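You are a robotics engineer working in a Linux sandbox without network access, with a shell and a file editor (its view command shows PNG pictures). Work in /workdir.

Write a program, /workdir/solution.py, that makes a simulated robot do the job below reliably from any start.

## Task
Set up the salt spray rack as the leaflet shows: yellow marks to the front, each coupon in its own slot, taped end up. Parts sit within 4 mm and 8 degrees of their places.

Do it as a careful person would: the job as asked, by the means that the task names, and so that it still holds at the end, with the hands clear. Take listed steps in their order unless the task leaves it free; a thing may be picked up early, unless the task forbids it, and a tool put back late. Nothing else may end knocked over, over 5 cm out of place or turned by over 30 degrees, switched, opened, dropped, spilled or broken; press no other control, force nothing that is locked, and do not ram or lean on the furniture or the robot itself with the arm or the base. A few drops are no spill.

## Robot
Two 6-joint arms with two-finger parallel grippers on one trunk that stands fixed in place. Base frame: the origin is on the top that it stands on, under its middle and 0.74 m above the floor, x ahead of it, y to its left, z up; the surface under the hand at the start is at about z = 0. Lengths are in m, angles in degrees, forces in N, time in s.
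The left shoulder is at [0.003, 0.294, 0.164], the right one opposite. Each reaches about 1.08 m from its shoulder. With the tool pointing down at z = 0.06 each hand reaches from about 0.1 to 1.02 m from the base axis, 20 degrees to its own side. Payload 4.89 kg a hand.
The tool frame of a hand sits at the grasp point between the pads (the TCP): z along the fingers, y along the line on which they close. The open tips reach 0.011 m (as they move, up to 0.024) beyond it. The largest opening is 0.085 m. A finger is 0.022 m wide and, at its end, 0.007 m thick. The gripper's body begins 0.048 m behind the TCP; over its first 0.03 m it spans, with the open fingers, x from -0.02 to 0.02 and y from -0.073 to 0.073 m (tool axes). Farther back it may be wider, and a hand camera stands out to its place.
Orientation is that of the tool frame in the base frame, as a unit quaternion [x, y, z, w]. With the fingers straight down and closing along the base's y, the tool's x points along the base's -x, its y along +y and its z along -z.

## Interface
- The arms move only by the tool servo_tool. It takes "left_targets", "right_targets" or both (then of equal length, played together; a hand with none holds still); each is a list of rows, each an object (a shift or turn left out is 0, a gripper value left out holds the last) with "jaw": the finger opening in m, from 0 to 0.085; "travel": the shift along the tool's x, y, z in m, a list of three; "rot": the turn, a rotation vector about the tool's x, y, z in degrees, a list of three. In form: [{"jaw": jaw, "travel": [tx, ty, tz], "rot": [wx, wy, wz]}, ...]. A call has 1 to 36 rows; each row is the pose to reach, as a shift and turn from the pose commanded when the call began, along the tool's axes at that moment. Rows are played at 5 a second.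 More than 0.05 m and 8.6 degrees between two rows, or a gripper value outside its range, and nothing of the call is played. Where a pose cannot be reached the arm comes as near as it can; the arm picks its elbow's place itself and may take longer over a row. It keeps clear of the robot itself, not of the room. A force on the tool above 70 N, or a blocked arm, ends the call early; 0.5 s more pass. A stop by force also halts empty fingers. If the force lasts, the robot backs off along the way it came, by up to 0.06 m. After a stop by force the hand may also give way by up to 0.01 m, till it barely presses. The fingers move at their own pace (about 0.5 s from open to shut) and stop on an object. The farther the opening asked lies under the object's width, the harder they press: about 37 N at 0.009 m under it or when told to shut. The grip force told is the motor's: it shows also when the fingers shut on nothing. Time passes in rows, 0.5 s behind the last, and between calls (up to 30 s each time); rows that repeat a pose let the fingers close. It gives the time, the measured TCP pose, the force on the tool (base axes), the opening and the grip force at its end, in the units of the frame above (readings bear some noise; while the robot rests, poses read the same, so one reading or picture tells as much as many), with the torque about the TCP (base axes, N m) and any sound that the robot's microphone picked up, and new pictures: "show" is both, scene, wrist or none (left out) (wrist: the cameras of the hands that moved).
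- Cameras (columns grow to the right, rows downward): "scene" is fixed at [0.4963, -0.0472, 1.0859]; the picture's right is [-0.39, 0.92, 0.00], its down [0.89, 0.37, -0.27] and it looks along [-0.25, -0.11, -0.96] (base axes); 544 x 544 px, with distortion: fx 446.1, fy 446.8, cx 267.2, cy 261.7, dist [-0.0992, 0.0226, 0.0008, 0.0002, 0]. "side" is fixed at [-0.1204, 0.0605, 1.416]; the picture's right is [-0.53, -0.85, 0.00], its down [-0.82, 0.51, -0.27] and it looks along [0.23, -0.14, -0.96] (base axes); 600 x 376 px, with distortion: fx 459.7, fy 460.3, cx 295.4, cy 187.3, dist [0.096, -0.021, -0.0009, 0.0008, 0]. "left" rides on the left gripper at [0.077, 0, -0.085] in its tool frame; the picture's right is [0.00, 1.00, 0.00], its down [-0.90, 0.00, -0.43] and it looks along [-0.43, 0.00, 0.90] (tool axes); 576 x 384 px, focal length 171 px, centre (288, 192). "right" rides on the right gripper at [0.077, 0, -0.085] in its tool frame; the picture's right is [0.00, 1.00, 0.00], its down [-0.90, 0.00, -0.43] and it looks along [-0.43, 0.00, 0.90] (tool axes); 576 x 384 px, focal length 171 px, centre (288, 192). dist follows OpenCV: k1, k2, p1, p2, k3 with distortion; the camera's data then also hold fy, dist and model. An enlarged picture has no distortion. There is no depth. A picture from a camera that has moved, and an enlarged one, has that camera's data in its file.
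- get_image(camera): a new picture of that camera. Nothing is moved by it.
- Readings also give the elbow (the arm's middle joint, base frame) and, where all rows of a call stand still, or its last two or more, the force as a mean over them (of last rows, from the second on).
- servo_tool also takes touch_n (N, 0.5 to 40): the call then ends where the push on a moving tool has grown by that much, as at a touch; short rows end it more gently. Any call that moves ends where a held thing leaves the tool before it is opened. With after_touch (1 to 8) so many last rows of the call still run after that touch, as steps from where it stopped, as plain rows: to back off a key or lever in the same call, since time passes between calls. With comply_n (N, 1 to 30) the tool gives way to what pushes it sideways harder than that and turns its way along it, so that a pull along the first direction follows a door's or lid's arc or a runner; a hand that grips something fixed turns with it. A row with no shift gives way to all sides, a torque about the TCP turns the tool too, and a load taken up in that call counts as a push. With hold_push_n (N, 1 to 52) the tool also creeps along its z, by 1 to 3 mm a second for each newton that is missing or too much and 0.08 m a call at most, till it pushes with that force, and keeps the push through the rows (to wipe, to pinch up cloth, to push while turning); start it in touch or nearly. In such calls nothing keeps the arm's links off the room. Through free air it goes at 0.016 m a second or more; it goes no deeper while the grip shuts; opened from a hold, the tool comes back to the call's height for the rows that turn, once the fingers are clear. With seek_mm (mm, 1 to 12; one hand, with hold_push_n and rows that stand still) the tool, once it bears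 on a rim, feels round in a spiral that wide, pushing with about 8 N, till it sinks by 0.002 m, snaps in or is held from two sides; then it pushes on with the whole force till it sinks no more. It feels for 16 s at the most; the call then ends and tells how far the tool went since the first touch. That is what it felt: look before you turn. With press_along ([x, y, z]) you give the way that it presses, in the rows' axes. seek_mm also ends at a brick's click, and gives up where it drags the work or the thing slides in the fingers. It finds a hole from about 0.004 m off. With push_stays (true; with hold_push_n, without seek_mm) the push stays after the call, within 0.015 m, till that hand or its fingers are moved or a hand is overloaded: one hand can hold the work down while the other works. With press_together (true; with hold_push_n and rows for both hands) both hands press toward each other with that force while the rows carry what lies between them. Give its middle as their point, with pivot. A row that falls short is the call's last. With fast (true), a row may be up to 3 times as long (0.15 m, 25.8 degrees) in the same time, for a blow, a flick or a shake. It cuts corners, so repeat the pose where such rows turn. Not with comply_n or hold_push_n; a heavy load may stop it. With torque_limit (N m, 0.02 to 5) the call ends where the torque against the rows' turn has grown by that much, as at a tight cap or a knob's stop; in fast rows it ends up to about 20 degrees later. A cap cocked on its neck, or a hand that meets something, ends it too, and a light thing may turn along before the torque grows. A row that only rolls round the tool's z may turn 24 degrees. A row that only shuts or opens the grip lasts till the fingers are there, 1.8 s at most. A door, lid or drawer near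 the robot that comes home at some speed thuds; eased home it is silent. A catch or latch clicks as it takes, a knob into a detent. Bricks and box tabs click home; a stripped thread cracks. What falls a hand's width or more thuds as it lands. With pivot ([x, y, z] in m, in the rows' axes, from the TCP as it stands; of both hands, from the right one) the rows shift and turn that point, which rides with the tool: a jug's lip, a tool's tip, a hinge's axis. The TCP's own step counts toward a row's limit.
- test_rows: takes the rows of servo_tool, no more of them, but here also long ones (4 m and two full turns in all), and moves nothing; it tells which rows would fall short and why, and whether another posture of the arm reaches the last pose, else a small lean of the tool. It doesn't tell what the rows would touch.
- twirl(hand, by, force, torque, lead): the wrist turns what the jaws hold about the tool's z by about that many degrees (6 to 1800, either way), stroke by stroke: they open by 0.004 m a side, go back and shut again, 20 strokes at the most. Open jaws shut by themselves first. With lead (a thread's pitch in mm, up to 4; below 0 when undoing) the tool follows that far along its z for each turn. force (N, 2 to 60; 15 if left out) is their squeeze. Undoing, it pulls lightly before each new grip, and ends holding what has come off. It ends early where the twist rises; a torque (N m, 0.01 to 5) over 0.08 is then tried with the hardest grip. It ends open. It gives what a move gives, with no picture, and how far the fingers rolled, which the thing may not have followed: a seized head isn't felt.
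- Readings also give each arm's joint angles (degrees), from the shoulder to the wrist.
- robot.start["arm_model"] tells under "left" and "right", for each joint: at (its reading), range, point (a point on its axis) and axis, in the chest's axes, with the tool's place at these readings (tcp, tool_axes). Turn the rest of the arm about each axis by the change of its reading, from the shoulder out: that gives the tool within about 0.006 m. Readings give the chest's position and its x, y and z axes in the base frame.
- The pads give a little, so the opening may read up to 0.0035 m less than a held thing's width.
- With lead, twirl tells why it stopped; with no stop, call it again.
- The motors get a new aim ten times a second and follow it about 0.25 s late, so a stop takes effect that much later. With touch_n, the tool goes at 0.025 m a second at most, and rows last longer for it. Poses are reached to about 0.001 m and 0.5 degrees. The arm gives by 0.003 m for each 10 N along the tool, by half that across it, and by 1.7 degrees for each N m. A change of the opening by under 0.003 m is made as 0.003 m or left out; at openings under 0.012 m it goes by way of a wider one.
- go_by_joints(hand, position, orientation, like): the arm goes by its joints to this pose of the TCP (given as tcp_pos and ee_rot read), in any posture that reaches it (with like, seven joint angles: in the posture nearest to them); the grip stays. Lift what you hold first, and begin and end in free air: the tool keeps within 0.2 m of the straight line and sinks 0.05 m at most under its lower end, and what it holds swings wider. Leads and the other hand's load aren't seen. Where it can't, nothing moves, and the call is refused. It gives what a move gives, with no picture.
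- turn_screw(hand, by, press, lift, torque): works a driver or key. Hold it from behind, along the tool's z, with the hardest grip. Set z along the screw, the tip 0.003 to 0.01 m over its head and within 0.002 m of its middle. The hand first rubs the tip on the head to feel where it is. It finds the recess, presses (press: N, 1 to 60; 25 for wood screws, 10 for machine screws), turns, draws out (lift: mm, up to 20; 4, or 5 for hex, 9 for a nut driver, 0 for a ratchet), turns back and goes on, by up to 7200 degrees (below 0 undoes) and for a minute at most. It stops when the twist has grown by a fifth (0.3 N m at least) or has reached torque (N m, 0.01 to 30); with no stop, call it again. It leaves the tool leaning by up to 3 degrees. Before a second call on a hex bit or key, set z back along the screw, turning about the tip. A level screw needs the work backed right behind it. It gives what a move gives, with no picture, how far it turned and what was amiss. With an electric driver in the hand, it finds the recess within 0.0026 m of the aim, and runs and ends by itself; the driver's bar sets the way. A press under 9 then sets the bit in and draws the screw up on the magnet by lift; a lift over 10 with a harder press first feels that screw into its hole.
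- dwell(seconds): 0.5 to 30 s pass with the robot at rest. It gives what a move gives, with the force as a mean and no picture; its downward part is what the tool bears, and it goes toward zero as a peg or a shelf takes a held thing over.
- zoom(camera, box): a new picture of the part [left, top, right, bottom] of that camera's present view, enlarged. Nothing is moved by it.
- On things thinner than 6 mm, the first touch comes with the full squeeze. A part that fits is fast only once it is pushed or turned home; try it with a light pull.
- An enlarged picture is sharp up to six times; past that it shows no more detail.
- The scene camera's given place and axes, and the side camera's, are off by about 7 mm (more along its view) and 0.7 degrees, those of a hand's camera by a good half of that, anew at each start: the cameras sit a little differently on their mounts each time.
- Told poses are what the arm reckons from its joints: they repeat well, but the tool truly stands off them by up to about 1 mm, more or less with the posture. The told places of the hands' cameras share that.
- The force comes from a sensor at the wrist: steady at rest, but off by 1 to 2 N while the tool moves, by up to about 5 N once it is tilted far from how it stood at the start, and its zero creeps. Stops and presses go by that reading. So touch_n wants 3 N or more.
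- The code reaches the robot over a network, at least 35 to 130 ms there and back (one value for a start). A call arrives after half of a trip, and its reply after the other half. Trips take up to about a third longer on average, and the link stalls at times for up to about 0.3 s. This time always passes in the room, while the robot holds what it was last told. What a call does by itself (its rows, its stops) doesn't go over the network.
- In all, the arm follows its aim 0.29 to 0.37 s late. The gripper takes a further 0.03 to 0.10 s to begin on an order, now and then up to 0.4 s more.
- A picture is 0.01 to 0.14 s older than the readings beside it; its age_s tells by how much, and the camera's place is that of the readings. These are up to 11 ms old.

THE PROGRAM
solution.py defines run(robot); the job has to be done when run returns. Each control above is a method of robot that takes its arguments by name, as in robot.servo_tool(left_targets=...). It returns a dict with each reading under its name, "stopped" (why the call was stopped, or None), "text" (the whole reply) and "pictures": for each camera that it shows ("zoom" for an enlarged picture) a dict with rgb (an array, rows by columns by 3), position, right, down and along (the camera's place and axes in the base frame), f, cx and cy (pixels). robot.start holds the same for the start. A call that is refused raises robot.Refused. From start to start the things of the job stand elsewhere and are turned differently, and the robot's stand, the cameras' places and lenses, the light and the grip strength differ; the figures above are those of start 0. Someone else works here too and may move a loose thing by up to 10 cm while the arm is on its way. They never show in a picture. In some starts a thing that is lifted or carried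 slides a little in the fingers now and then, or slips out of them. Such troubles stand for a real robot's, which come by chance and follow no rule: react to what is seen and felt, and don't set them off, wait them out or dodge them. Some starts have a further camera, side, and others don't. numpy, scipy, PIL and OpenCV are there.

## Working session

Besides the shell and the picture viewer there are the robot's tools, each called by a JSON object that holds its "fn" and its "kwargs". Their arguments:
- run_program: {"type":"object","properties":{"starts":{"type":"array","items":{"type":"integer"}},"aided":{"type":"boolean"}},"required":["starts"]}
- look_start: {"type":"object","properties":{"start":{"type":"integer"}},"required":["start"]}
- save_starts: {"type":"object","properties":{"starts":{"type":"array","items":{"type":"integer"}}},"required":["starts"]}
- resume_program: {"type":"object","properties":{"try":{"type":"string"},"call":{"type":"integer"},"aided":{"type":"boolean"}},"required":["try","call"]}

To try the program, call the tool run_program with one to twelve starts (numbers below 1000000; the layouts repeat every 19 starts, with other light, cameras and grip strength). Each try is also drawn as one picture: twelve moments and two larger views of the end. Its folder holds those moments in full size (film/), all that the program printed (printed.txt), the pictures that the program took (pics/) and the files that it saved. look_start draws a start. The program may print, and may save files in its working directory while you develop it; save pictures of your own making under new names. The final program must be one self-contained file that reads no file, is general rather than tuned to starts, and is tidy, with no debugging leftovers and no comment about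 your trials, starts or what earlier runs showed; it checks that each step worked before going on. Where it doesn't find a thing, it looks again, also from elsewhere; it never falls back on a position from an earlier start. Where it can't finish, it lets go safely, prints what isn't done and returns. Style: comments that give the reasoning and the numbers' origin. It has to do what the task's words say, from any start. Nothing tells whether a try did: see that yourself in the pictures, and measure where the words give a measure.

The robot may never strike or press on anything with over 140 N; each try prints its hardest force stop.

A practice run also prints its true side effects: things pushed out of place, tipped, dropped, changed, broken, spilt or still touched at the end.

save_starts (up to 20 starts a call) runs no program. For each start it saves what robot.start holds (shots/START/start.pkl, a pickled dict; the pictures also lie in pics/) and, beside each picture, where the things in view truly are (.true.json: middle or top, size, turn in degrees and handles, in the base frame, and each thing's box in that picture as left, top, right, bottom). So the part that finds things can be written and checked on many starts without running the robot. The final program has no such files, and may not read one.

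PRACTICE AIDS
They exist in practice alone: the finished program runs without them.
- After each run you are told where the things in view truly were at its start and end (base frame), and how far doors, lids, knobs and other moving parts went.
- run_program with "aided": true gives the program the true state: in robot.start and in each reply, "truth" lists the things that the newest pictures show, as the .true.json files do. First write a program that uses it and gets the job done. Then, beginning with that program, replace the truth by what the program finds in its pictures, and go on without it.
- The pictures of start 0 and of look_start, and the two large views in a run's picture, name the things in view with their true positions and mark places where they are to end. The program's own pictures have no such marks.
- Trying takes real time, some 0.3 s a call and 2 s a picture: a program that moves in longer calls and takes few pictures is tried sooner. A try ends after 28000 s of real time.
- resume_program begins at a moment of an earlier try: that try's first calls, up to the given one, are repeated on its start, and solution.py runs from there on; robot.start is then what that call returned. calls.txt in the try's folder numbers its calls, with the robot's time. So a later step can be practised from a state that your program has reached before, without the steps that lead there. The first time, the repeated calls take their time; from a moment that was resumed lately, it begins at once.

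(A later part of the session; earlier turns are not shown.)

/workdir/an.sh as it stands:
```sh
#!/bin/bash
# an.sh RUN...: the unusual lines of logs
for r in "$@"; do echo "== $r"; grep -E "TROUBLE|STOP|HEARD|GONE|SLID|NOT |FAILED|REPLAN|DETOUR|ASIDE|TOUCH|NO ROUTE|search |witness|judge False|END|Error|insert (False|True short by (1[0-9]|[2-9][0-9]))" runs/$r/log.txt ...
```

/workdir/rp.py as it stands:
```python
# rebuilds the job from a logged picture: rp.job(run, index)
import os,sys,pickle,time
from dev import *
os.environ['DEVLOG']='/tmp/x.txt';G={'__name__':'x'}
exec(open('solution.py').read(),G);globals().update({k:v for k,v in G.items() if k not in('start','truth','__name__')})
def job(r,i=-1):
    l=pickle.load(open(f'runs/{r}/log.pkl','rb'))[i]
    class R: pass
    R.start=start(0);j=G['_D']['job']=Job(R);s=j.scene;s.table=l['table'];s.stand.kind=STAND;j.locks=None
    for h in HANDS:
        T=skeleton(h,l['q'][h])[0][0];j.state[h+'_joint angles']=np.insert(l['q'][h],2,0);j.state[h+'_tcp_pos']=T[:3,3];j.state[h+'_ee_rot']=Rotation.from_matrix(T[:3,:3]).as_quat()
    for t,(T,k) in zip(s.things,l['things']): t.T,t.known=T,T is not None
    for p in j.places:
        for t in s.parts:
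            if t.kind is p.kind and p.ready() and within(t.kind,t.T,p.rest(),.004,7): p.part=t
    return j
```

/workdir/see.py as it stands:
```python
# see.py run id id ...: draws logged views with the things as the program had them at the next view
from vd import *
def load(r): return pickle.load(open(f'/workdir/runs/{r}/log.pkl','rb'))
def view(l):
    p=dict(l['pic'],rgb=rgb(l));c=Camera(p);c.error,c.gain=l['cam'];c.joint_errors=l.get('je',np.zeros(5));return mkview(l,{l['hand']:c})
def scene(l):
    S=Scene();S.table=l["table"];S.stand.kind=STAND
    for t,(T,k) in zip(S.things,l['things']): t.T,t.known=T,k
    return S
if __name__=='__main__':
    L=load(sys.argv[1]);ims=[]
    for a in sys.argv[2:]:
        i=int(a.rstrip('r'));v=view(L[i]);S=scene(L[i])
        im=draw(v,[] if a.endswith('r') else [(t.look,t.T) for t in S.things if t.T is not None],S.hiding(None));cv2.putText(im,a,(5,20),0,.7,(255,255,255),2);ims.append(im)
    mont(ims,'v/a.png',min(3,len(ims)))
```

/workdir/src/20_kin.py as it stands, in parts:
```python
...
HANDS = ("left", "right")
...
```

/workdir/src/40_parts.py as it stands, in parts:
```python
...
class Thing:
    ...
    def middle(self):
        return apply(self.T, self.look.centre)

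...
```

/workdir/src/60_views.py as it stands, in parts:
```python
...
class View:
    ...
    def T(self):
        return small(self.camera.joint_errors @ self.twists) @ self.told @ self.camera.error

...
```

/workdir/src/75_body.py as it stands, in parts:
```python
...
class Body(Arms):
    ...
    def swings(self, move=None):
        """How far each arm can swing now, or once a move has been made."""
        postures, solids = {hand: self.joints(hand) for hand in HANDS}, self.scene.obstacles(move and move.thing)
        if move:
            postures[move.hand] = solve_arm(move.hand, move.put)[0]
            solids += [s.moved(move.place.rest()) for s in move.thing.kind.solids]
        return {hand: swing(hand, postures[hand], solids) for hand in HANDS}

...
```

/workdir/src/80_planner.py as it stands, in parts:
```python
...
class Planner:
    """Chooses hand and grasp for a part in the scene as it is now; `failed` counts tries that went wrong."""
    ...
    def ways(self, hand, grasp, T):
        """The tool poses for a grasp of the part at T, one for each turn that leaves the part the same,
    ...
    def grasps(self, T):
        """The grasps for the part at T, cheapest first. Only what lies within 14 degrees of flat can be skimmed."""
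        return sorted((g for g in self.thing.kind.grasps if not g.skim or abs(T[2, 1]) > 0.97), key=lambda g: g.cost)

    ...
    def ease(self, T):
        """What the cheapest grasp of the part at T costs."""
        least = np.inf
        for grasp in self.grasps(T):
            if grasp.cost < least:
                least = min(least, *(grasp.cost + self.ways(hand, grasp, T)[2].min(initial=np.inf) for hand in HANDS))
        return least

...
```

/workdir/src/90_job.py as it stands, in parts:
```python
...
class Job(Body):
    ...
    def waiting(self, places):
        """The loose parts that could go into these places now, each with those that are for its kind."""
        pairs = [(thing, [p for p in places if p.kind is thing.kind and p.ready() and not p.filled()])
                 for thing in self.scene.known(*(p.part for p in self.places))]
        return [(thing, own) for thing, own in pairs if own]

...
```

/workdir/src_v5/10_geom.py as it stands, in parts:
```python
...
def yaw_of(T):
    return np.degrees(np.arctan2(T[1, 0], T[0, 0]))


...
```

{"fn": "run_program", "kwargs": {"starts": [3809,3817,5702,3800,3801,3803,3804,3807,3814,3816], "aided": true}}

```text
start 3809: the program ran to its end; ended at 1723 s after 915 calls; force stops 0; side effects: none; picture: runs/025_start3809/film.png
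truly, at the start (base frame, m): salt rack base middle [0.163, 0.013, 0.017], turned 101.0 degrees; brass test coupon middle [0.249, 0.337, 0.042], turned -80.0 degrees; black test coupon middle [0.168, 0.406, 0.042], turned -80.0 degrees; red test coupon middle [0.263, 0.256, 0.042], turned -80.0 degrees; green test coupon middle [0.196, 0.244, 0.042], turned -80.0 degrees; nickel test coupon middle [0.235, 0.417, 0.042], turned -80.0 degrees; purple test coupon middle [0.182, 0.325, 0.042], turned -80.0 degrees; slotted comb middle [0.382, -0.021, 0.013], turned 7.0 degrees; fog collector middle [0.114, -0.306, 0.038], turned 139.0 degrees; fog funnel middle [0.499, -0.202, 0.036], turned -86.0 degrees; slotted comb middle [0.267, -0.384, 0.013], turned 56.0 degrees; fog collector middle [0.344, -0.142, 0.038], turned -38.0 degrees; fog funnel middle [0.356, -0.242, 0.036], turned 51.0 degrees; leaflet middle [0.6, 0.15, 0.133], turned -95.0 degrees; funnel rest middle [0.41, -0.26, 0.017], turned -90.0 degrees; coupon stand middle [0.216, 0.331, 0.01], turned -80.0 degrees
truly, at the end (base frame, m): salt rack base middle [0.163, 0.013, 0.017], turned 101.0 degrees; brass test coupon middle [0.191, -0.025, 0.058], turned -79.0 degrees; black test coupon middle [0.161, -0.032, 0.058], turned -79.0 degrees; red test coupon middle [0.132, -0.037, 0.058], turned 101.0 degrees; green test coupon middle [0.175, 0.06, 0.058], turned -79.0 degrees; nickel test coupon middle [0.145, 0.055, 0.058], turned -79.0 degrees; purple test coupon middle [0.116, 0.049, 0.058], turned -79.0 degrees; slotted comb middle [0.172, -0.03, 0.031], turned 101.0 degrees; fog collector middle [0.14, 0.137, 0.056], turned -177.0 degrees; fog funnel middle [0.186, -0.11, 0.103], turned -116.0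 degrees; slotted comb middle [0.156, 0.056, 0.031], turned 101.0 degrees; fog collector middle [0.186, -0.11, 0.056], turned -43.0 degrees; fog funnel middle [0.14, 0.137, 0.103], turned 80.0 degrees
Trouble: the jaws did not shut on the comb as they should.
Trouble: the comb has slipped out.
Trouble: injected.
Trouble: injected.
Trouble: injected.
Trouble: injected.
Trouble: injected.
Trouble: injected.
The rack is set up.

start 3817: the program ran to its end; ended at 1496 s after 669 calls; force stops 0; side effects: none; picture: runs/025_start3817/film.png
truly, at the start (base frame, m): salt rack base middle [0.171, 0.245, 0.017], turned 5.0 degrees; brass test coupon middle [0.426, 0.477, 0.042], turned -114.0 degrees; black test coupon middle [0.398, 0.579, 0.042], turned -114.0 degrees; red test coupon middle [0.393, 0.402, 0.042], turned -114.0 degrees; green test coupon middle [0.331, 0.429, 0.042], turned -114.0 degrees; nickel test coupon middle [0.46, 0.551, 0.042], turned -114.0 degrees; purple test coupon middle [0.364, 0.504, 0.042], turned -114.0 degrees; slotted comb middle [0.287, -0.24, 0.013], turned -101.0 degrees; fog collector middle [0.259, -0.01, 0.038], turned -143.0 degrees; fog funnel middle [0.137, 0.074, 0.036], turned -53.0 degrees; slotted comb middle [0.019, -0.116, 0.013], turned 135.0 degrees; fog collector middle [0.272, -0.114, 0.038], turned 41.0 degrees; fog funnel middle [0.315, 0.074, 0.036], turned 10.0 degrees; coupon stand middle [0.395, 0.49, 0.01], turned -114.0 degrees; leaflet middle [0.6, 0.037, 0.133], turned -88.0 degrees; funnel rest middle [0.41, -0.16, 0.017], turned -90.0 degrees
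truly, at the end (base frame, m): salt rack base middle [0.171, 0.245, 0.017], turned 5.0 degrees; brass test coupon middle [0.429, 0.475, 0.041], turned -114.0 degrees; black test coupon middle [0.127, 0.251, 0.058], turned 5.0 degrees; red test coupon middle [0.123, 0.281, 0.058], turned -175.0 degrees; green test coupon middle [0.331, 0.429, 0.042], turned -114.0 degrees; nickel test coupon middle [0.417, 0.499, 0.04], turned -93.0 degrees; purple test coupon middle [0.211, 0.289, 0.058], turned -175.0 degrees; slotted comb middle [0.215, 0.249, 0.031], turned 5.0 degrees; fog collector middle [0.259, -0.01, 0.038], turned -143.0 degrees; fog funnel middle [0.137, 0.074, 0.036], turned -53.0 degrees; slotted comb middle [0.127, 0.241, 0.031], turned 5.0 degrees; fog collector middle [0.272, -0.114, 0.038], turned 41.0 degrees; fog funnel middle [0.315, 0.074, 0.036], turned 10.0 degrees
Trouble: injected.
Trouble: injected.
Trouble: there is no nickel that can be taken.
Trouble: there is no nickel that can be taken.
Trouble: there is no nickel that can be taken.
Trouble: there is no nickel that can be taken.
Trouble: there is no nickel that can be taken.
Trouble: there is no nickel that can be taken.
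Trouble: there is no nickel that can be taken.
Trouble: there is no nickel that can be taken.
Trouble: there is no nickel that can be taken.
Trouble: there is no nickel that can be taken.
Trouble: there is no nickel that can be taken.
Trouble: there is no nickel that can be taken.
Trouble: there is no nickel that can be taken.
Not in place: nickel, brass, green, collector, collector, funnel, funnel.

start 5702: the program ran to its end; ended at 1248 s after 690 calls; force stops 0; side effects: none; picture: runs/025_start5702/film.png
truly, at the start (base frame, m): salt rack base middle [0.315, 0.004, 0.017], turned -101.0 degrees; brass test coupon middle [0.175, 0.208, 0.042], turned -90.0 degrees; black test coupon middle [0.107, 0.29, 0.042], turned -90.0 degrees; red test coupon middle [0.174, 0.126, 0.042], turned -90.0 degrees; green test coupon middle [0.106, 0.126, 0.042], turned -90.0 degrees; nickel test coupon middle [0.175, 0.29, 0.042], turned -90.0 degrees; purple test coupon middle [0.107, 0.208, 0.042], turned -90.0 degrees; slotted comb middle [0.108, -0.092, 0.013], turned -47.0 degrees; fog collector middle [0.315, -0.482, 0.038], turned -43.0 degrees; fog funnel middle [0.252, -0.285, 0.036], turned 166.0 degrees; slotted comb middle [0.13, -0.279, 0.013], turned -141.0 degrees; fog collector middle [0.523, -0.262, 0.038], turned 70.0 degrees; fog funnel middle [0.456, -0.408, 0.036], turned 35.0 degrees; leaflet middle [0.549, 0.081, 0.133], turned -94.0 degrees; funnel rest middle [0.36, -0.31, 0.017], turned -90.0 degrees
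truly, at the end (base frame, m): salt rack base middle [0.315, 0.004, 0.017], turned -101.0 degrees; brass test coupon middle [0.304, 0.051, 0.058], turned -101.0 degrees; black test coupon middle [0.333, 0.046, 0.058], turned 79.0 degrees; red test coupon middle [0.363, 0.04, 0.058], turned -101.0 degrees; green test coupon middle [0.287, -0.035, 0.058], turned -101.0 degrees; nickel test coupon middle [0.317, -0.041, 0.058], turned -101.0 degrees; purple test coupon middle [0.346, -0.046, 0.058], turned 79.0 degrees; slotted comb middle [0.307, -0.039, 0.031], turned -101.0 degrees; fog collector middle [0.339, 0.128, 0.056], turned 50.0 degrees; fog funnel middle [0.292, -0.118, 0.103], turned 129.0 degrees; slotted comb middle [0.323, 0.048, 0.031], turned -101.0 degrees; fog collector middle [0.291, -0.118, 0.056], turned 103.0 degrees; fog funnel middle [0.339, 0.128, 0.103], turned 95.0 degrees; funnel rest middle [0.36, -0.31, 0.017], turned -90.0 degrees
Trouble: injected.
Trouble: injected.
Trouble: injected.
Trouble: injected.
The rack is set up.

start 3800: the program ran to its end; ended at 1604 s after 850 calls; force stops 0; side effects: none; picture: runs/025_start3800/film.png
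truly, at the start (base frame, m): salt rack base middle [0.234, -0.136, 0.017], turned -88.0 degrees; brass test coupon middle [0.189, 0.184, 0.042], turned -54.0 degrees; black test coupon middle [0.086, 0.21, 0.042], turned -54.0 degrees; red test coupon middle [0.237, 0.118, 0.042], turned -54.0 degrees; green test coupon middle [0.182, 0.078, 0.042], turned -54.0 degrees; nickel test coupon middle [0.141, 0.25, 0.042], turned -54.0 degrees; purple test coupon middle [0.134, 0.144, 0.042], turned -54.0 degrees; slotted comb middle [0.26, -0.638, 0.013], turned -72.0 degrees; fog collector middle [0.502, -0.52, 0.038], turned -63.0 degrees; fog funnel middle [0.383, -0.165, 0.036], turned 0.0 degrees; slotted comb middle [0.001, -0.135, 0.013], turned -27.0 degrees; fog collector middle [0.24, -0.415, 0.038], turned 141.0 degrees; leaflet middle [0.567, -0.088, 0.133], turned -90.0 degrees; funnel rest middle [0.36, -0.41, 0.017], turned -90.0 degrees
truly, at the end (base frame, m): salt rack base middle [0.234, -0.136, 0.017], turned -88.0 degrees; brass test coupon middle [0.213, -0.093, 0.058], turned -88.0 degrees; black test coupon middle [0.243, -0.092, 0.058], turned -88.0 degrees; red test coupon middle [0.273, -0.091, 0.058], turned -88.0 degrees; green test coupon middle [0.216, -0.181, 0.058], turned -88.0 degrees; nickel test coupon middle [0.246, -0.18, 0.058], turned -88.0 degrees; purple test coupon middle [0.276, -0.179, 0.058], turned -88.0 degrees; slotted comb middle [0.235, -0.18, 0.031], turned -88.0 degrees; fog collector middle [0.239, -0.262, 0.056], turned -31.0 degrees; fog funnel middle [0.23, -0.011, 0.103], turned 112.0 degrees; slotted comb middle [0.233, -0.093, 0.031], turned -88.0 degrees; fog collector middle [0.23, -0.011, 0.056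], turned 36.0 degrees; fog funnel middle [0.239, -0.262, 0.103], turned 20.0 degrees; leaflet middle [0.567, -0.088, 0.133], turned -90.0 degrees
Trouble: the comb has slipped out.
Trouble: injected.
Trouble: injected.
Trouble: the nickel has slipped out.
Trouble: injected.
Trouble: injected.
Trouble: injected.
Trouble: the funnel has slipped out.
Trouble: the funnel is not seen between the fingers.
The rack is set up.

start 3801: the program ran to its end; ended at 1272 s after 666 calls; force stops 0; side effects: none; picture: runs/025_start3801/film.png
truly, at the start (base frame, m): salt rack base middle [0.21, 0.181, 0.017], turned 165.0 degrees; brass test coupon middle [0.36, 0.491, 0.042], turned -92.0 degrees; black test coupon middle [0.295, 0.576, 0.042], turned -92.0 degrees; red test coupon middle [0.356, 0.409, 0.042], turned -92.0 degrees; green test coupon middle [0.288, 0.412, 0.042], turned -92.0 degrees; nickel test coupon middle [0.363, 0.573, 0.042], turned -92.0 degrees; purple test coupon middle [0.292, 0.494, 0.042], turned -92.0 degrees; slotted comb middle [0.448, -0.018, 0.013], turned -99.0 degrees; fog collector middle [0.594, -0.08, 0.038], turned 175.0 degrees; fog funnel middle [0.287, 0.005, 0.036], turned 89.0 degrees; slotted comb middle [0.164, -0.036, 0.013], turned 50.0 degrees; fog collector middle [0.127, -0.172, 0.038], turned 166.0 degrees; fog funnel middle [0.195, -0.283, 0.036], turned 76.0 degrees; leaflet middle [0.566, 0.255, 0.133], turned -95.0 degrees; funnel rest middle [0.41, -0.16, 0.017], turned -90.0 degrees; coupon stand middle [0.326, 0.492, 0.01], turned -92.0 degrees
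truly, at the end (base frame, m): salt rack base middle [0.21, 0.181, 0.017], turned 165.0 degrees; brass test coupon middle [0.258, 0.189, 0.058], turned 166.0 degrees; black test coupon middle [0.25, 0.16, 0.058], turned -14.0 degrees; red test coupon middle [0.243, 0.13, 0.058], turned 166.0 degrees; green test coupon middle [0.172, 0.212, 0.058], turned -15.0 degrees; nickel test coupon middle [0.165, 0.182, 0.058], turned -15.0 degrees; purple test coupon middle [0.158, 0.153, 0.058], turned 165.0 degrees; slotted comb middle [0.253, 0.17, 0.031], turned 166.0 degrees; fog collector middle [0.331, 0.149, 0.056], turned -155.0 degrees; fog funnel middle [0.331, 0.149, 0.103], turned 105.0 degrees; slotted comb middle [0.168, 0.193, 0.031], turned 165.0 degrees; fog collector middle [0.089, 0.212, 0.056], turned -149.0 degrees; fog funnel middle [0.089, 0.212, 0.103], turned 106.0 degrees
Trouble: injected.
Trouble: injected.
Trouble: injected.
The rack is set up.

start 3803: the program ran to its end; ended at 1273 s after 706 calls; force stops 0; side effects: none; picture: runs/025_start3803/film.png
truly, at the start (base frame, m): salt rack base middle [0.282, 0.061, 0.017], turned -86.0 degrees; brass test coupon middle [0.304, 0.381, 0.042], turned -93.0 degrees; black test coupon middle [0.241, 0.467, 0.042], turned -93.0 degrees; red test coupon middle [0.3, 0.3, 0.042], turned -93.0 degrees; green test coupon middle [0.232, 0.303, 0.042], turned -93.0 degrees; nickel test coupon middle [0.309, 0.463, 0.042], turned -93.0 degrees; purple test coupon middle [0.236, 0.385, 0.042], turned -93.0 degrees; slotted comb middle [0.422, -0.117, 0.013], turned -2.0 degrees; fog collector middle [0.247, -0.185, 0.038], turned -85.0 degrees; fog funnel middle [0.184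, -0.26, 0.036], turned 3.0 degrees; slotted comb middle [0.4, -0.425, 0.013], turned 68.0 degrees; fog collector middle [0.298, -0.148, 0.038], turned 175.0 degrees; fog funnel middle [0.427, 0.094, 0.036], turned 2.0 degrees; leaflet middle [0.595, 0.068, 0.133], turned -90.0 degrees; coupon stand middle [0.27, 0.383, 0.01], turned -93.0 degrees; funnel rest middle [0.41, -0.26, 0.017], turned -90.0 degrees
truly, at the end (base frame, m): salt rack base middle [0.282, 0.061, 0.017], turned -86.0 degrees; brass test coupon middle [0.26, 0.103, 0.058], turned -86.0 degrees; black test coupon middle [0.29, 0.105, 0.058], turned 94.0 degrees; red test coupon middle [0.32, 0.108, 0.058], turned -86.0 degrees; green test coupon middle [0.265, 0.016, 0.058], turned -86.0 degrees; nickel test coupon middle [0.295, 0.018, 0.058], turned -86.0 degrees; purple test coupon middle [0.325, 0.021, 0.058], turned 94.0 degrees; slotted comb middle [0.285, 0.017, 0.031], turned -86.0 degrees; fog collector middle [0.274, 0.186, 0.056], turned -51.0 degrees; fog funnel middle [0.29, -0.064, 0.103], turned -64.0 degrees; slotted comb middle [0.279, 0.105, 0.031], turned -86.0 degrees; fog collector middle [0.29, -0.064, 0.056], turned -167.0 degrees; fog funnel middle [0.274, 0.186, 0.103], turned 17.0 degrees
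Trouble: injected.
Trouble: injected.
Trouble: injected.
Trouble: injected.
The rack is set up.

start 3804: the program ran to its end; ended at 1166 s after 611 calls; force stops 0; side effects: none; picture: runs/025_start3804/film.png
truly, at the start (base frame, m): salt rack base middle [0.285, 0.154, 0.017], turned -89.0 degrees; brass test coupon middle [0.363, 0.48, 0.042], turned -112.0 degrees; black test coupon middle [0.331, 0.581, 0.042], turned -112.0 degrees; red test coupon middle [0.332, 0.404, 0.042], turned -112.0 degrees; green test coupon middle [0.269, 0.429, 0.042], turned -112.0 degrees; nickel test coupon middle [0.394, 0.556, 0.042], turned -112.0 degrees; purple test coupon middle [0.3, 0.505, 0.042], turned -112.0 degrees; slotted comb middle [0.461, -0.336, 0.013], turned -108.0 degrees; fog collector middle [0.301, -0.043, 0.038], turned 164.0 degrees; fog funnel middle [0.033, -0.165, 0.036], turned 105.0 degrees; slotted comb middle [0.17, -0.124, 0.013], turned -147.0 degrees; fog collector middle [0.138, 0.093, 0.038], turned 13.0 degrees; fog funnel middle [0.449, -0.012, 0.036], turned 121.0 degrees; leaflet middle [0.618, 0.111, 0.133], turned -92.0 degrees; funnel rest middle [0.41, -0.16, 0.017], turned -90.0 degrees; coupon stand middle [0.331, 0.492, 0.01], turned -112.0 degrees
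truly, at the end (base frame, m): salt rack base middle [0.285, 0.154, 0.017], turned -89.0 degrees; brass test coupon middle [0.264, 0.197, 0.058], turned -89.0 degrees; black test coupon middle [0.294, 0.197, 0.058], turned -89.0 degrees; red test coupon middle [0.324, 0.198, 0.058], turned -89.0 degrees; green test coupon middle [0.266, 0.111, 0.058], turned -89.0 degrees; nickel test coupon middle [0.296, 0.111, 0.058], turned 91.0 degrees; purple test coupon middle [0.326, 0.111, 0.058], turned 91.0 degrees; slotted comb middle [0.284, 0.198, 0.031], turned -89.0 degrees; fog collector middle [0.287, 0.03, 0.056], turned 165.0 degrees; fog funnel middle [0.283, 0.279, 0.103], turned -37.0 degrees; slotted comb middle [0.285, 0.111, 0.031], turned -89.0 degrees; fog collector middle [0.283, 0.279, 0.056], turned 76.0 degrees; fog funnel middle [0.287, 0.029, 0.103], turned 136.0 degrees
Trouble: injected.
Trouble: injected.
The rack is set up.

start 3807: the program ran to its end; ended at 1329 s after 717 calls; force stops 0; side effects: none; picture: runs/025_start3807/film.png
truly, at the start (base frame, m): salt rack base middle [0.277, -0.037, 0.017], turned -179.0 degrees; brass test coupon middle [0.345, 0.202, 0.042], turned -52.0 degrees; black test coupon middle [0.241, 0.225, 0.042], turned -52.0 degrees; red test coupon middle [0.395, 0.137, 0.042], turned -52.0 degrees; green test coupon middle [0.341, 0.095, 0.042], turned -52.0 degrees; nickel test coupon middle [0.295, 0.267, 0.042], turned -52.0 degrees; purple test coupon middle [0.291, 0.16, 0.042], turned -52.0 degrees; slotted comb middle [0.299, -0.197, 0.013], turned -120.0 degrees; fog collector middle [0.288, -0.446, 0.038], turned 49.0 degrees; fog funnel middle [0.304, -0.549,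 0.036], turned 22.0 degrees; slotted comb middle [0.048, -0.169, 0.013], turned 177.0 degrees; fog collector middle [0.315, -0.32, 0.038], turned -87.0 degrees; fog funnel middle [0.22, -0.313, 0.036], turned 50.0 degrees; leaflet middle [0.597, -0.091, 0.133], turned -98.0 degrees; funnel rest middle [0.41, -0.36, 0.017], turned -90.0 degrees; coupon stand middle [0.318, 0.181, 0.01], turned -52.0 degrees
truly, at the end (base frame, m): salt rack base middle [0.277, -0.037, 0.017], turned -179.0 degrees; brass test coupon middle [0.321, -0.016, 0.058], turned 1.0 degrees; black test coupon middle [0.321, -0.046, 0.058], turned -179.0 degrees; red test coupon middle [0.322, -0.076, 0.058], turned -179.0 degrees; green test coupon middle [0.234, -0.018, 0.058], turned 1.0 degrees; nickel test coupon middle [0.234, -0.048, 0.058], turned 1.0 degrees; purple test coupon middle [0.235, -0.078, 0.058], turned -179.0 degrees; slotted comb middle [0.321, -0.036, 0.031], turned -179.0 degrees; fog collector middle [0.153, -0.039, 0.056], turned 35.0 degrees; fog funnel middle [0.403, -0.035, 0.103], turned 97.0 degrees; slotted comb middle [0.234, -0.037, 0.031], turned -179.0 degrees; fog collector middle [0.403, -0.034, 0.056], turned -71.0 degrees; fog funnel middle [0.153, -0.038, 0.103], turned 140.0 degrees
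Trouble: injected.
Trouble: injected.
Trouble: the nickel is not between the fingers.
Trouble: injected.
Trouble: injected.
Trouble: injected.
The rack is set up.

start 3814: the program ran to its end; ended at 888 s after 497 calls; force stops 0; side effects: none; picture: runs/025_start3814/film.png
truly, at the start (base frame, m): salt rack base middle [0.152, 0.186, 0.017], turned 4.0 degrees; brass test coupon middle [0.281, 0.452, 0.042], turned -84.0 degrees; black test coupon middle [0.205, 0.526, 0.042], turned -84.0 degrees; red test coupon middle [0.29, 0.37, 0.042], turned -84.0 degrees; green test coupon middle [0.222, 0.363, 0.042], turned -84.0 degrees; nickel test coupon middle [0.273, 0.533, 0.042], turned -84.0 degrees; purple test coupon middle [0.213, 0.445, 0.042], turned -84.0 degrees; slotted comb middle [0.149, -0.162, 0.013], turned -86.0 degrees; fog collector middle [0.233, -0.008, 0.038], turned -62.0 degrees; fog funnel middle [0.313, -0.255, 0.036], turned -74.0 degrees; slotted comb middle [0.379, -0.069, 0.013], turned 45.0 degrees; fog collector middle [0.418, -0.235, 0.038], turned -55.0 degrees; fog funnel middle [0.306, -0.402, 0.036], turned 114.0 degrees; leaflet middle [0.562, 0.089, 0.133], turned -91.0 degrees; funnel rest middle [0.267, -0.202, 0.017], turned -85.0 degrees; coupon stand middle [0.247, 0.448, 0.01], turned -84.0 degrees
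truly, at the end (base frame, m): salt rack base middle [0.152, 0.186, 0.017], turned 4.0 degrees; brass test coupon middle [0.109, 0.163, 0.058], turned 4.0 degrees; black test coupon middle [0.108, 0.193, 0.058], turned 4.0 degrees; red test coupon middle [0.105, 0.223, 0.058], turned -176.0 degrees; green test coupon middle [0.197, 0.169, 0.058], turned -176.0 degrees; nickel test coupon middle [0.195, 0.199, 0.058], turned 4.0 degrees; purple test coupon middle [0.193, 0.229, 0.058], turned -176.0 degrees; slotted comb middle [0.108, 0.183, 0.031], turned 4.0 degrees; fog collector middle [0.276, 0.195, 0.056], turned -43.0 degrees; fog funnel middle [0.277, 0.196, 0.103], turned -75.0 degrees; slotted comb middle [0.196, 0.189, 0.031], turned 4.0 degrees; fog collector middle [0.027, 0.178, 0.056], turned -66.0 degrees; fog funnel middle [0.027, 0.178, 0.103], turned -141.0 degrees
The rack is set up.

start 3816: the program ran to its end; ended at 1353 s after 733 calls; force stops 1, the hardest at 70 N; side effects: none; picture: runs/025_start3816/film.png
truly, at the start (base frame, m): salt rack base middle [0.365, -0.048, 0.017], turned -86.0 degrees; brass test coupon middle [0.203, 0.221, 0.042], turned -69.0 degrees; black test coupon middle [0.111, 0.273, 0.042], turned -69.0 degrees; red test coupon middle [0.232, 0.144, 0.042], turned -69.0 degrees; green test coupon middle [0.169, 0.12, 0.042], turned -69.0 degrees; nickel test coupon middle [0.175, 0.297, 0.042], turned -69.0 degrees; purple test coupon middle [0.14, 0.197, 0.042], turned -69.0 degrees; slotted comb middle [0.288, -0.344, 0.013], turned -166.0 degrees; fog collector middle [0.485, -0.331, 0.038], turned -124.0 degrees; fog funnel middle [0.403, -0.565, 0.036], turned 163.0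 degrees; slotted comb middle [0.078, -0.117, 0.013], turned -142.0 degrees; fog collector middle [0.184, -0.416, 0.038], turned 0.0 degrees; fog funnel middle [0.507, -0.45, 0.036], turned -8.0 degrees; leaflet middle [0.591, -0.049, 0.133], turned -83.0 degrees; funnel rest middle [0.41, -0.36, 0.017], turned -90.0 degrees
truly, at the end (base frame, m): salt rack base middle [0.365, -0.048, 0.017], turned -86.0 degrees; brass test coupon middle [0.342, -0.006, 0.058], turned -86.0 degrees; black test coupon middle [0.372, -0.004, 0.058], turned -86.0 degrees; red test coupon middle [0.402, -0.002, 0.058], turned -86.0 degrees; green test coupon middle [0.349, -0.094, 0.058], turned -85.0 degrees; nickel test coupon middle [0.379, -0.092, 0.058], turned -85.0 degrees; purple test coupon middle [0.408, -0.089, 0.058], turned -85.0 degrees; slotted comb middle [0.368, -0.092, 0.031], turned -85.0 degrees; fog collector middle [0.374, -0.173, 0.056], turned -105.0 degrees; fog funnel middle [0.403, -0.565, 0.036], turned 163.0 degrees; slotted comb middle [0.361, -0.005, 0.031], turned -86.0 degrees; fog collector middle [0.257, -0.356, 0.016], turned -56.0 degrees; fog funnel middle [0.507, -0.45, 0.036], turned -8.0 degrees
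Trouble: the jaws did not shut on the comb as they should.
Trouble: injected.
Trouble: injected.
Trouble: injected.
Trouble: injected.
Trouble: the green has slipped out.
Trouble: the collector has slipped out.
Trouble: there is no way to the collector.
Trouble: there is no way to the collector.
Trouble: there is no way to the collector.
Trouble: there is no way to the collector.
Trouble: there is no way to the collector.
Trouble: there is no way to the collector.
Trouble: there is no way to the collector.
Trouble: there is no way to the collector.
Trouble: there is no way to the collector.
Trouble: there is no way to the collector.
Trouble: there is no way to the collector.
Trouble: there is no way to the collector.
Trouble: there is no way to the collector.
Not in place: collector, funnel, funnel.
```

```bash
cd /workdir && W=150 ./an.sh 025_start3816 | head -70; grep -n "INJECT" runs/025_start3816/log.txt | cut -c1-120
```

```text
== 025_start3816
 93.4 drive -> NO ROUTE left [ 60. 0. 24.7 24.7 90.2 -128.5] [ 5.5 0. 50. 50. 90. -128.5] [3s]
 93.4 drive -> NO ROUTE left [ 60. 0. 24.7 24.7 90.2 -128.5] [ 15. 0. 50. 50. 90. -128.5] 
 235.5 TROUBLE the jaws did not shut on the comb as they should
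 240.5 search comb call 97
 274.0 search -> True [6, -166, 13] tilt 0 yaw -142 ERR [-0.6 0.3 0.1] true tilt 0 yaw -142 [5s]
 505.9 TROUBLE injected
 510.1 search nickel call 265
 541.7 GONE ['nickel'] [80, 81, 82]
 541.7 search -> True [328, 198, 1] tilt 90 yaw 97 ERR [ 0.6 0.4 -1.2] true tilt 90 yaw -83 [3s]
 570.4 TROUBLE injected
 574.6 search black call 302
 601.9 search -> True [183, 221, 36] tilt 34 yaw 108 ERR [0. 0.3 0.1] true tilt 34 yaw -72 [4s]
 739.6 TROUBLE injected
 743.8 search green call 401
 775.0 search -> True [266, -26, 12] tilt 77 yaw 78 ERR [ 0.6 -0.1 -0.3] true tilt 77 yaw -102 [4s]
 793.3 held 0.91 [122] SLID [ 0.1 0.1 19.9] [-0.6 0.5 -0. ] [ 1.2 -0.4 -1.1] true tilt 5 yaw -69
 798.1 TROUBLE injected
 802.3 search brass call 431
 834.3 search -> True [315, 129, 1] tilt 90 yaw 94 ERR [ 0.6 -0.2 -0.8] true tilt 90 yaw -86 [4s]
 865.4 insert False short by 0.6 call 461
 872.9 STOP stopped in row 9 (left hand): the held thing left the tool; the commanded pose is now the measured one call 466
 874.1 TROUBLE the green has slipped out
 878.3 search green call 469
 901.8 search -> True [326, -48, 45] tilt 90 yaw 88 ERR [-0.2 1.1 -0.8] true tilt 90 yaw -92 [4s]
 931.9 insert False short by 0.7 call 497
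 960.0 pick brass left cost 16.7 g179 w75 lean 0/0 DETOUR call 516
 987.4 insert False short by 0.9 call 531
 988.5 STOP stopped in row 1 (left hand): the force on the tool passed its limit at 70 N (the readings are from after the stop); the commanded pose is
 991.4 put brass ASIDE call 534
1148.2 STOP stopped in row 22 (right hand): the held thing left the tool; the commanded pose is now the measured one call 634
1148.2 HEARD : thud
1149.4 TROUBLE the collector has slipped out
1153.6 search collector call 637
1189.9 search -> True [257, -356, 16] tilt 90 yaw -56 ERR [0.1 0.3 0.1] true tilt 90 yaw -56 [3s]
1196.3 drive -> NO ROUTE left [ 44.4 -19.9 69.9 49.7 89.7 60.9] [ 70.3 71.2 15.2 68.2 101.1 104. ] 
1203.7 drive -> NO ROUTE left [ 0. -20. 70. 49.9 90. 60.9] [ 70.3 71.2 15.2 68.2 101.1 104. ] 
1203.7 TROUBLE there is no way to the collector
1209.6 drive -> NO ROUTE left [ 0. -16. 59.9 43.8 90. 60.8] [ 70.3 71.2 15.2 68.2 101.1 104. ] 
1215.9 drive -> NO ROUTE left [ 0.1 -20. 69.9 49.8 90. 60.9] [ 70.3 71.2 15.2 68.2 101.1 104. ] 
1215.9 TROUBLE there is no way to the collector
1221.7 drive -> NO ROUTE left [ 0.2 -15.8 59.7 43.8 90. 61.1] [ 70.3 71.2 15.2 68.2 101.1 104. ] 
1228.0 drive -> NO ROUTE left [ 0. -20. 69.9 49.8 90. 60.9] [ 70.3 71.2 15.2 68.2 101.1 104. ] 
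1228.0 TROUBLE there is no way to the collector
1233.8 drive -> NO ROUTE left [ 0. -15.9 59.6 43.7 90. 60.9] [ 70.3 71.2 15.2 68.2 101.1 104. ] 
1240.0 drive -> NO ROUTE left [ 0.1 -20. 70. 49.9 90. 60.9] [ 70.3 71.2 15.2 68.2 101.1 104. ] 
1240.0 TROUBLE there is no way to the collector
1245.9 drive -> NO ROUTE left [ 0.1 -15.9 59.8 43.8 90. 60.9] [ 70.3 71.2 15.2 68.2 101.1 104. ] 
1252.1 drive -> NO ROUTE left [ 0.1 -19.9 69.8 49.9 90. 61. ] [ 70.3 71.2 15.2 68.2 101.1 104. ] 
1252.1 TROUBLE there is no way to the collector
1257.9 drive -> NO ROUTE left [ 0.1 -15.9 59.7 43.7 90. 61. ] [ 70.3 71.2 15.2 68.2 101.1 104. ] 
1264.1 drive -> NO ROUTE left [ 0.1 -19.9 69.9 49.9 90. 60.9] [ 70.3 71.2 15.2 68.2 101.1 104. ] 
1264.1 TROUBLE there is no way to the collector
1270.0 drive -> NO ROUTE left [ 0. -15.8 59.6 43.7 90. 60.9] [ 70.3 71.2 15.2 68.2 101.1 104. ] 
1276.2 drive -> NO ROUTE left [ 0.3 -20. 70. 50.1 90.2 60.7] [ 70.3 71.2 15.2 68.2 101.1 104. ] 
1276.2 TROUBLE there is no way to the collector
1282.3 drive -> NO ROUTE left [ 0.3 -16. 59.9 44. 90.2 60.7] [ 70.3 71.2 15.2 68.2 101.1 104. ] 
1288.4 drive -> NO ROUTE left [ 0.3 -19.9 69.9 50. 90.2 61.2] [ 70.3 71.2 15.2 68.2 101.1 104. ] 
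1288.4 TROUBLE there is no way to the collector
1294.2 drive -> NO ROUTE left [ 0.1 -15.8 59.6 43.6 90. 61. ] [ 70.3 71.2 15.2 68.2 101.1 104. ] 
1300.4 drive -> NO ROUTE left [ 0.1 -19.8 69.7 49.7 90. 61. ] [ 70.3 71.2 15.2 68.2 101.1 104. ] 
1300.4 TROUBLE there is no way to the collector
1306.2 drive -> NO ROUTE left [ 0.1 -16. 59.9 43.9 90. 61. ] [ 70.3 71.2 15.2 68.2 101.1 104. ] 
1312.5 drive -> NO ROUTE left [ 0. -20. 69.9 49.9 90. 60.9] [ 70.3 71.2 15.2 68.2 101.1 104. ] 
1312.5 TROUBLE there is no way to the collector
1318.3 drive -> NO ROUTE left [ -0.1 -15.9 59.6 43.7 90. 60.8] [ 70.3 71.2 15.2 68.2 101.1 104. ] 
1324.5 drive -> NO ROUTE left [ 0.2 -19.9 70. 50. 90. 61.1] [ 70.3 71.2 15.2 68.2 101.1 104. ] 
1324.5 TROUBLE there is no way to the collector
1330.5 drive -> NO ROUTE left [ 0.2 -16. 60. 44. 90. 61.1] [ 70.3 71.2 15.2 68.2 101.1 104. ] 
1336.7 drive -> NO ROUTE left [ 0. -19.8 69.7 49.6 90. 60.8] [ 70.3 71.2 15.2 68.2 101.1 104. ] 
101: 504.7  INJECT drop nickel [242, 170, 86] tilt 9 yaw -15 ERR [1.1 1.2 6.1] true tilt 8 yaw -15
116: 569.1  INJECT drop black [165, 215, 85] tilt 4 yaw 107 ERR [ 0.4  0.4 -0.3] true tilt 4 yaw -73
155: 738.3  INJECT drop green [282, -16, 93] tilt 13 yaw 100 ERR [ 1.2  0.2 -1.5] true tilt 12 yaw -80
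169: 796.8  INJECT drop brass [270, 116, 78] tilt 12 yaw 103 ERR [ 0.7 -0.3 -1.1] true tilt 12 yaw -77
```

```bash
cd /workdir && W=200; awk '$1+0>=225 && $1+0<=242' runs/025_start3816/log.txt | cut -c1-170; echo; awk '$1+0>=834 && $1+0<=1010' runs/025_start3816/log.txt | cut -c1-190; awk '$1+0>=1189 && $1+0<=1222' runs/025_start3816/log.txt | cut -c1-170; sed -n '93,98p;529,534p' runs/025_start3816/calls.txt | cut -c1-250
```

```text
 232.5   refit -> comb ok 0.19 [33, 34] [78, -117, 13] tilt 0 yaw -142 ERR [71.  49.3  0.2] true tilt 0 yaw -142 
 235.5   TROUBLE the jaws did not shut on the comb as they should
 235.5  recover call 95
 240.5  search comb call 97

 834.3    find -> brass True 0.72 [126, 127, 128] [315, 129, 1] tilt 90 yaw -86 ERR [ 0.6 -0.2 -0.9] true tilt 90 yaw -86 
 834.3    refit -> brass ok 0.72 [126, 127, 128] [315, 129, 1] tilt 90 yaw 94 ERR [ 0.6 -0.2 -0.8] true tilt 90 yaw -86 
 834.3   inspect -> True [315, 129, 1] tilt 90 yaw 94 ERR [ 0.6 -0.2 -0.8] true tilt 90 yaw -86 
 834.3  search -> True [315, 129, 1] tilt 90 yaw 94 ERR [ 0.6 -0.2 -0.8] true tilt 90 yaw -86 [4s]
 834.3  detour -> brass 16.9 [2s]
 834.3  pick green left cost 6.5 g140 w50 lean 4/55  call 446
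 851.0   refit -> green ok 0.72 [130] [265, -26, 11] tilt 77 yaw 78 ERR [ 0.2  0.2 -0.5] true tilt 77 yaw -102 
 862.8   refit -> green ok 0.75 [130, 131] [265, -26, 12] tilt 77 yaw 78 ERR [ 0.2  0.1 -0.3] true tilt 77 yaw -102 
 865.4   insert False short by 0.6 call 461
 869.5   held 0.71 [132]  [ 0.5 -0.8  0.4] [ 0.7  0.3 -2.1]  [ 0.3  0.  -0.4] true tilt 77 yaw -100
 869.5  put green  call 464
 872.9   STOP stopped in row 9 (left hand): the held thing left the tool; the commanded pose is now the measured one call 466
 874.1   TROUBLE the green has slipped out
 874.1  recover call 467
 878.3  search green call 469
 890.9   find -> green True 0.70 [133, 134, 135] [326, -48, 45] tilt 89 yaw 88 ERR [-0.1  0.8 -1.1] true tilt 90 yaw -92 
 890.9   inspect green
 901.8    find -> green True 0.74 [136, 137, 138] [326, -48, 45] tilt 90 yaw 88 ERR [-0.2  1.1 -0.8] true tilt 90 yaw -92 
 901.8    refit -> green ok 0.74 [136, 137, 138] [326, -48, 45] tilt 90 yaw 88 ERR [-0.2  1.1 -0.8] true tilt 90 yaw -92 
 901.8   inspect -> True [326, -48, 45] tilt 90 yaw 88 ERR [-0.2  1.1 -0.8] true tilt 90 yaw -92 
 901.8  search -> True [326, -48, 45] tilt 90 yaw 88 ERR [-0.2  1.1 -0.8] true tilt 90 yaw -92 [4s]
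 901.8  detour -> brass None [3s]
 901.8  detour -> brass None [3s]
 901.8  pick green left cost 7.1 g145 w50 lean 15/55  call 482
 918.9   refit -> green ok 0.60 [140] [326, -48, 46] tilt 90 yaw 88 ERR [-0.2  0.9 -0.5] true tilt 90 yaw -92 
 929.5   refit -> green ok 0.60 [140, 141] [326, -48, 45] tilt 90 yaw 88 ERR [-0.4  0.8 -0.7] true tilt 90 yaw -92 
 931.9   insert False short by 0.7 call 497
 936.2   held 0.58 [142]  [-0.6  0.3  0.4] [ 0.1 -0.  -0.1]  [-0.1  0.3 -0.8] true tilt 90 yaw -92
 936.2  put green  call 500
 945.0   held 0.76 [143]  [ 0.4 -0.4  0.9] [0.1 2.  0.2]  [ 0.3  0.2 -0.3] true tilt 18 yaw -86
 945.0   refit -> base ok 0.45 [143, 144] [364, -48, 17] tilt 0 yaw -86 ERR [-0.9  0.2  0. ] true tilt 0 yaw -86 
 949.4   held 0.78 [145]  [-0.  0.  0.] [-0. -0. -0.]  [-0.5  0.6 -0.5] true tilt 20 yaw -85
 957.1   insert True short by 6.1 call 513
 960.0   refit -> green ok 0.83 [146] [349, -94, 58] tilt 22 yaw -85 ERR [-0.2 -0.   0.2] true tilt 23 yaw -85 
 960.0   judge True [ 0.2 -0.6  0.1] 0.5
 960.0  put -> filled 
 960.0  detour -> brass 16.7 [2s]
 960.0  pick brass left cost 16.7 g179 w75 lean 0/0 DETOUR call 516
 972.4   refit -> brass ok 0.78 [148] [314, 129, 1] tilt 90 yaw 94 ERR [ 0.2 -0.3 -1.3] true tilt 90 yaw -86 
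 985.0   refit -> brass ok 0.78 [148, 149] [314, 129, 1] tilt 90 yaw 94 ERR [ 0.2 -0.4 -0.9] true tilt 90 yaw -86 
 987.4   insert False short by 0.9 call 531
 988.5   STOP stopped in row 1 (left hand): the force on the tool passed its limit at 70 N (the readings are from after the stop); the commanded pose is now the measured one call 532
 991.4   held 0.72 [150]  [-0. -0. -0.] [ 0. -0. -0.]  [-0.6 -0.5 -0.3] true tilt 90 yaw -86
 991.4  put brass ASIDE call 534
 995.2   held 0.73 [151]  [ 0. -0. -0.] [-0. -0. -0.]  [-1.2 -0.1 -1. ] true tilt 91 yaw -135
 998.2   held 0.66 [153]  [ 0. -0.  0.] [-0. -0. -0.]  [-0.8 -0.3 -0.5] true tilt 90 yaw -135
1004.5   insert True short by 6.5 call 544
1008.4   refit -> brass ok 0.49 [154] [355, 250, 1] tilt 90 yaw 45 ERR [-0.7 -0.1 -1.5] true tilt 90 yaw -135 
1008.4   inspect brass
1189.9    find -> collector True 0.69 [181, 182, 183] [257, -356, 16] tilt 90 yaw -56 ERR [0.1 0.3 0.1] true tilt 90 yaw -56 
1189.9    refit -> collector ok 0.68 [181, 182, 183] [257, -356, 16] tilt 90 yaw -56 ERR [0.1 0.3 0.1] true tilt 90 yaw -56 
1189.9   inspect -> True [257, -356, 16] tilt 90 yaw -56 ERR [0.1 0.3 0.1] true tilt 90 yaw -56 
1189.9  search -> True [257, -356, 16] tilt 90 yaw -56 ERR [0.1 0.3 0.1] true tilt 90 yaw -56 [3s]
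1189.9  pick collector left cost 16.5 g65 w32 lean 21/75  call 654
1196.3   drive -> NO ROUTE left [ 44.4 -19.9  69.9  49.7  89.7  60.9] [ 70.3  71.2  15.2  68.2 101.1 104. ] 
1203.7   drive -> NO ROUTE left [  0.  -20.   70.   49.9  90.   60.9] [ 70.3  71.2  15.2  68.2 101.1 104. ] 
1203.7   TROUBLE there is no way to the collector
1203.7  recover call 659
1207.9  pick collector left cost 19.0 g65 w32 lean 21/75  call 661
1209.6   drive -> NO ROUTE left [  0.  -16.   59.9  43.8  90.   60.8] [ 70.3  71.2  15.2  68.2 101.1 104. ] 
1215.9   drive -> NO ROUTE left [  0.1 -20.   69.9  49.8  90.   60.9] [ 70.3  71.2  15.2  68.2 101.1 104. ] 
1215.9   TROUBLE there is no way to the collector
1215.9  recover call 665
1220.1  pick collector left cost 21.5 g65 w32 lean 21/75  call 667
1221.7   drive -> NO ROUTE left [  0.2 -15.8  59.7  43.8  90.   61.1] [ 70.3  71.2  15.2  68.2 101.1 104. ] 
93 232.5 s zoom
94 234.3 s servo_tool
95 235.5 s servo_tool
96 238.0 s servo_tool
97 240.5 s dwell
98 242.6 s servo_tool
529 985.0 s servo_tool
530 985.1 s zoom
531 987.4 s servo_tool
532 988.5 s servo_tool
533 991.4 s servo_tool
534 991.4 s zoom
```

```bash
cd /workdir && export OMP_NUM_THREADS=1; W=150 ./an.sh 025_start3817 | head -24; cat > t1.py <<'E'
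from rp import *
j=job('025_start3817');print(j.swings())
for t in j.scene.things: print(t.name,(t.middle()*1e3).round(),round(yaw_of(t.T)),(t.T[2,:3]*100).round())
L=pickle.load(open('runs/025_start3817/log.pkl','rb'));print(len(L))
t,own=j.waiting(j.steps[2])[0];P=Planner(j,t,j.failed);print(t.name,P.ease(t.T))
for g in P.grasps(t.T):
    w=[len(P.ways(h,g,t.T)[0]) for h in HANDS]
    if sum(w): print(t.kind.grasps.index(g),round(g.cost,1),g.width,g.T[:3,2].round(2),w)
E
python3 t1.py; n=$(python3 -c "import pickle;print(len(pickle.load(open('runs/025_start3817/log.pkl','rb'))))"); python3 see.py 025_start3817 $((n-1))r $((n-2))r $((n-3))r $((n-4)) $((n-5)) $((n-6))
```

```text
== 025_start3817
 391.4 pick black left cost 8.4 g5 w50 lean 30/30 DETOUR call 172
 418.7 put black ASIDE call 188
 509.7 TROUBLE injected
 514.1 search red call 232
 553.4 search -> True [244, 427, 1] tilt 90 yaw -178 ERR [ 0. 0.4 -0.5] true tilt 90 yaw -178 [3s]
 553.4 pick red right cost 13.2 g138 w50 lean 15/15 DETOUR call 248
 583.0 insert False short by 1.9 call 262
 587.5 put red ASIDE call 265
 651.5 insert False short by 0.7 call 302
 722.9 drive -> NO ROUTE left [ 60.4 -20.1 70. 50. 90.3 -16.8] [ 99.5 -20. 121.2 75.8 120.9 29.6] 
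 722.9 drive -> NO ROUTE left [ 60.4 -20.1 70. 50. 90.3 -16.8] [ 88.5 -19.9 99.2 60. 109.9 135.8] 
 722.9 drive -> NO ROUTE left [ 60.4 -20.1 70. 50. 90.3 -16.8] [103.6 -31. 106.5 62. 114.2 120.4] 
 722.9 post_witness -> False [0.07, 0.13, 0.57] 
 773.2 TROUBLE injected
 777.6 search nickel call 378
 810.8 search -> True [416, 499, 40] tilt 20 yaw 87 ERR [-0.6 -0.4 0.1] true tilt 20 yaw -93 [3s]
 825.7 TROUBLE there is no nickel that can be taken
 832.7 search nickel call 402
 855.1 search -> True [416, 499, 40] tilt 20 yaw 87 ERR [-0.7 -0.4 0.2] true tilt 20 yaw -93 [5s]
 872.9 TROUBLE there is no nickel that can be taken
 880.1 search nickel call 422
 912.3 search -> True [416, 498, 40] tilt 20 yaw 87 ERR [-0.9 -0.5 0.5] true tilt 20 yaw -93 [5s]
 931.1 TROUBLE there is no nickel that can be taken
{'left': (np.float64(5.399999999999999), np.float64(298.4)), 'right': (np.float64(-282.9), np.float64(395.1))}
leaflet [578.  37. 130.] -88 [  0.   0. 100.]
base [171. 245.  17.] 5 [  0.   0. 100.]
stand [395. 491.  10.] -114 [  0.   0. 100.]
rest [ 410. -160.   17.] 90 [  0.   0. 100.]
comb [215. 249.  31.] 5 [  0.   0. 100.]
comb [126. 240.  31.] 5 [  0.   0. 100.]
funnel [315.  74.  36.] 0 [  0.   0. 100.]
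funnel [136.  74.  36.] 2 [  0.   0. 100.]
collector [ 272. -115.   37.] 9 [  0.   0. 100.]
collector [258. -11.  37.] -4 [  0.   0. 100.]
red [124. 281.  58.] 5 [  0. -39.  92.]
purple [211. 289.  58.] 5 [  0. -39.  92.]
black [125. 251.  58.] 5 [  0. -39.  92.]
nickel [416. 499.  40.] -93 [  0. -35.  94.]
brass [426. 477.  42.] -114 [ -1.   0. 100.]
green [330. 429.  42.] -114 [  0.  -1. 100.]
226
nickel inf
```

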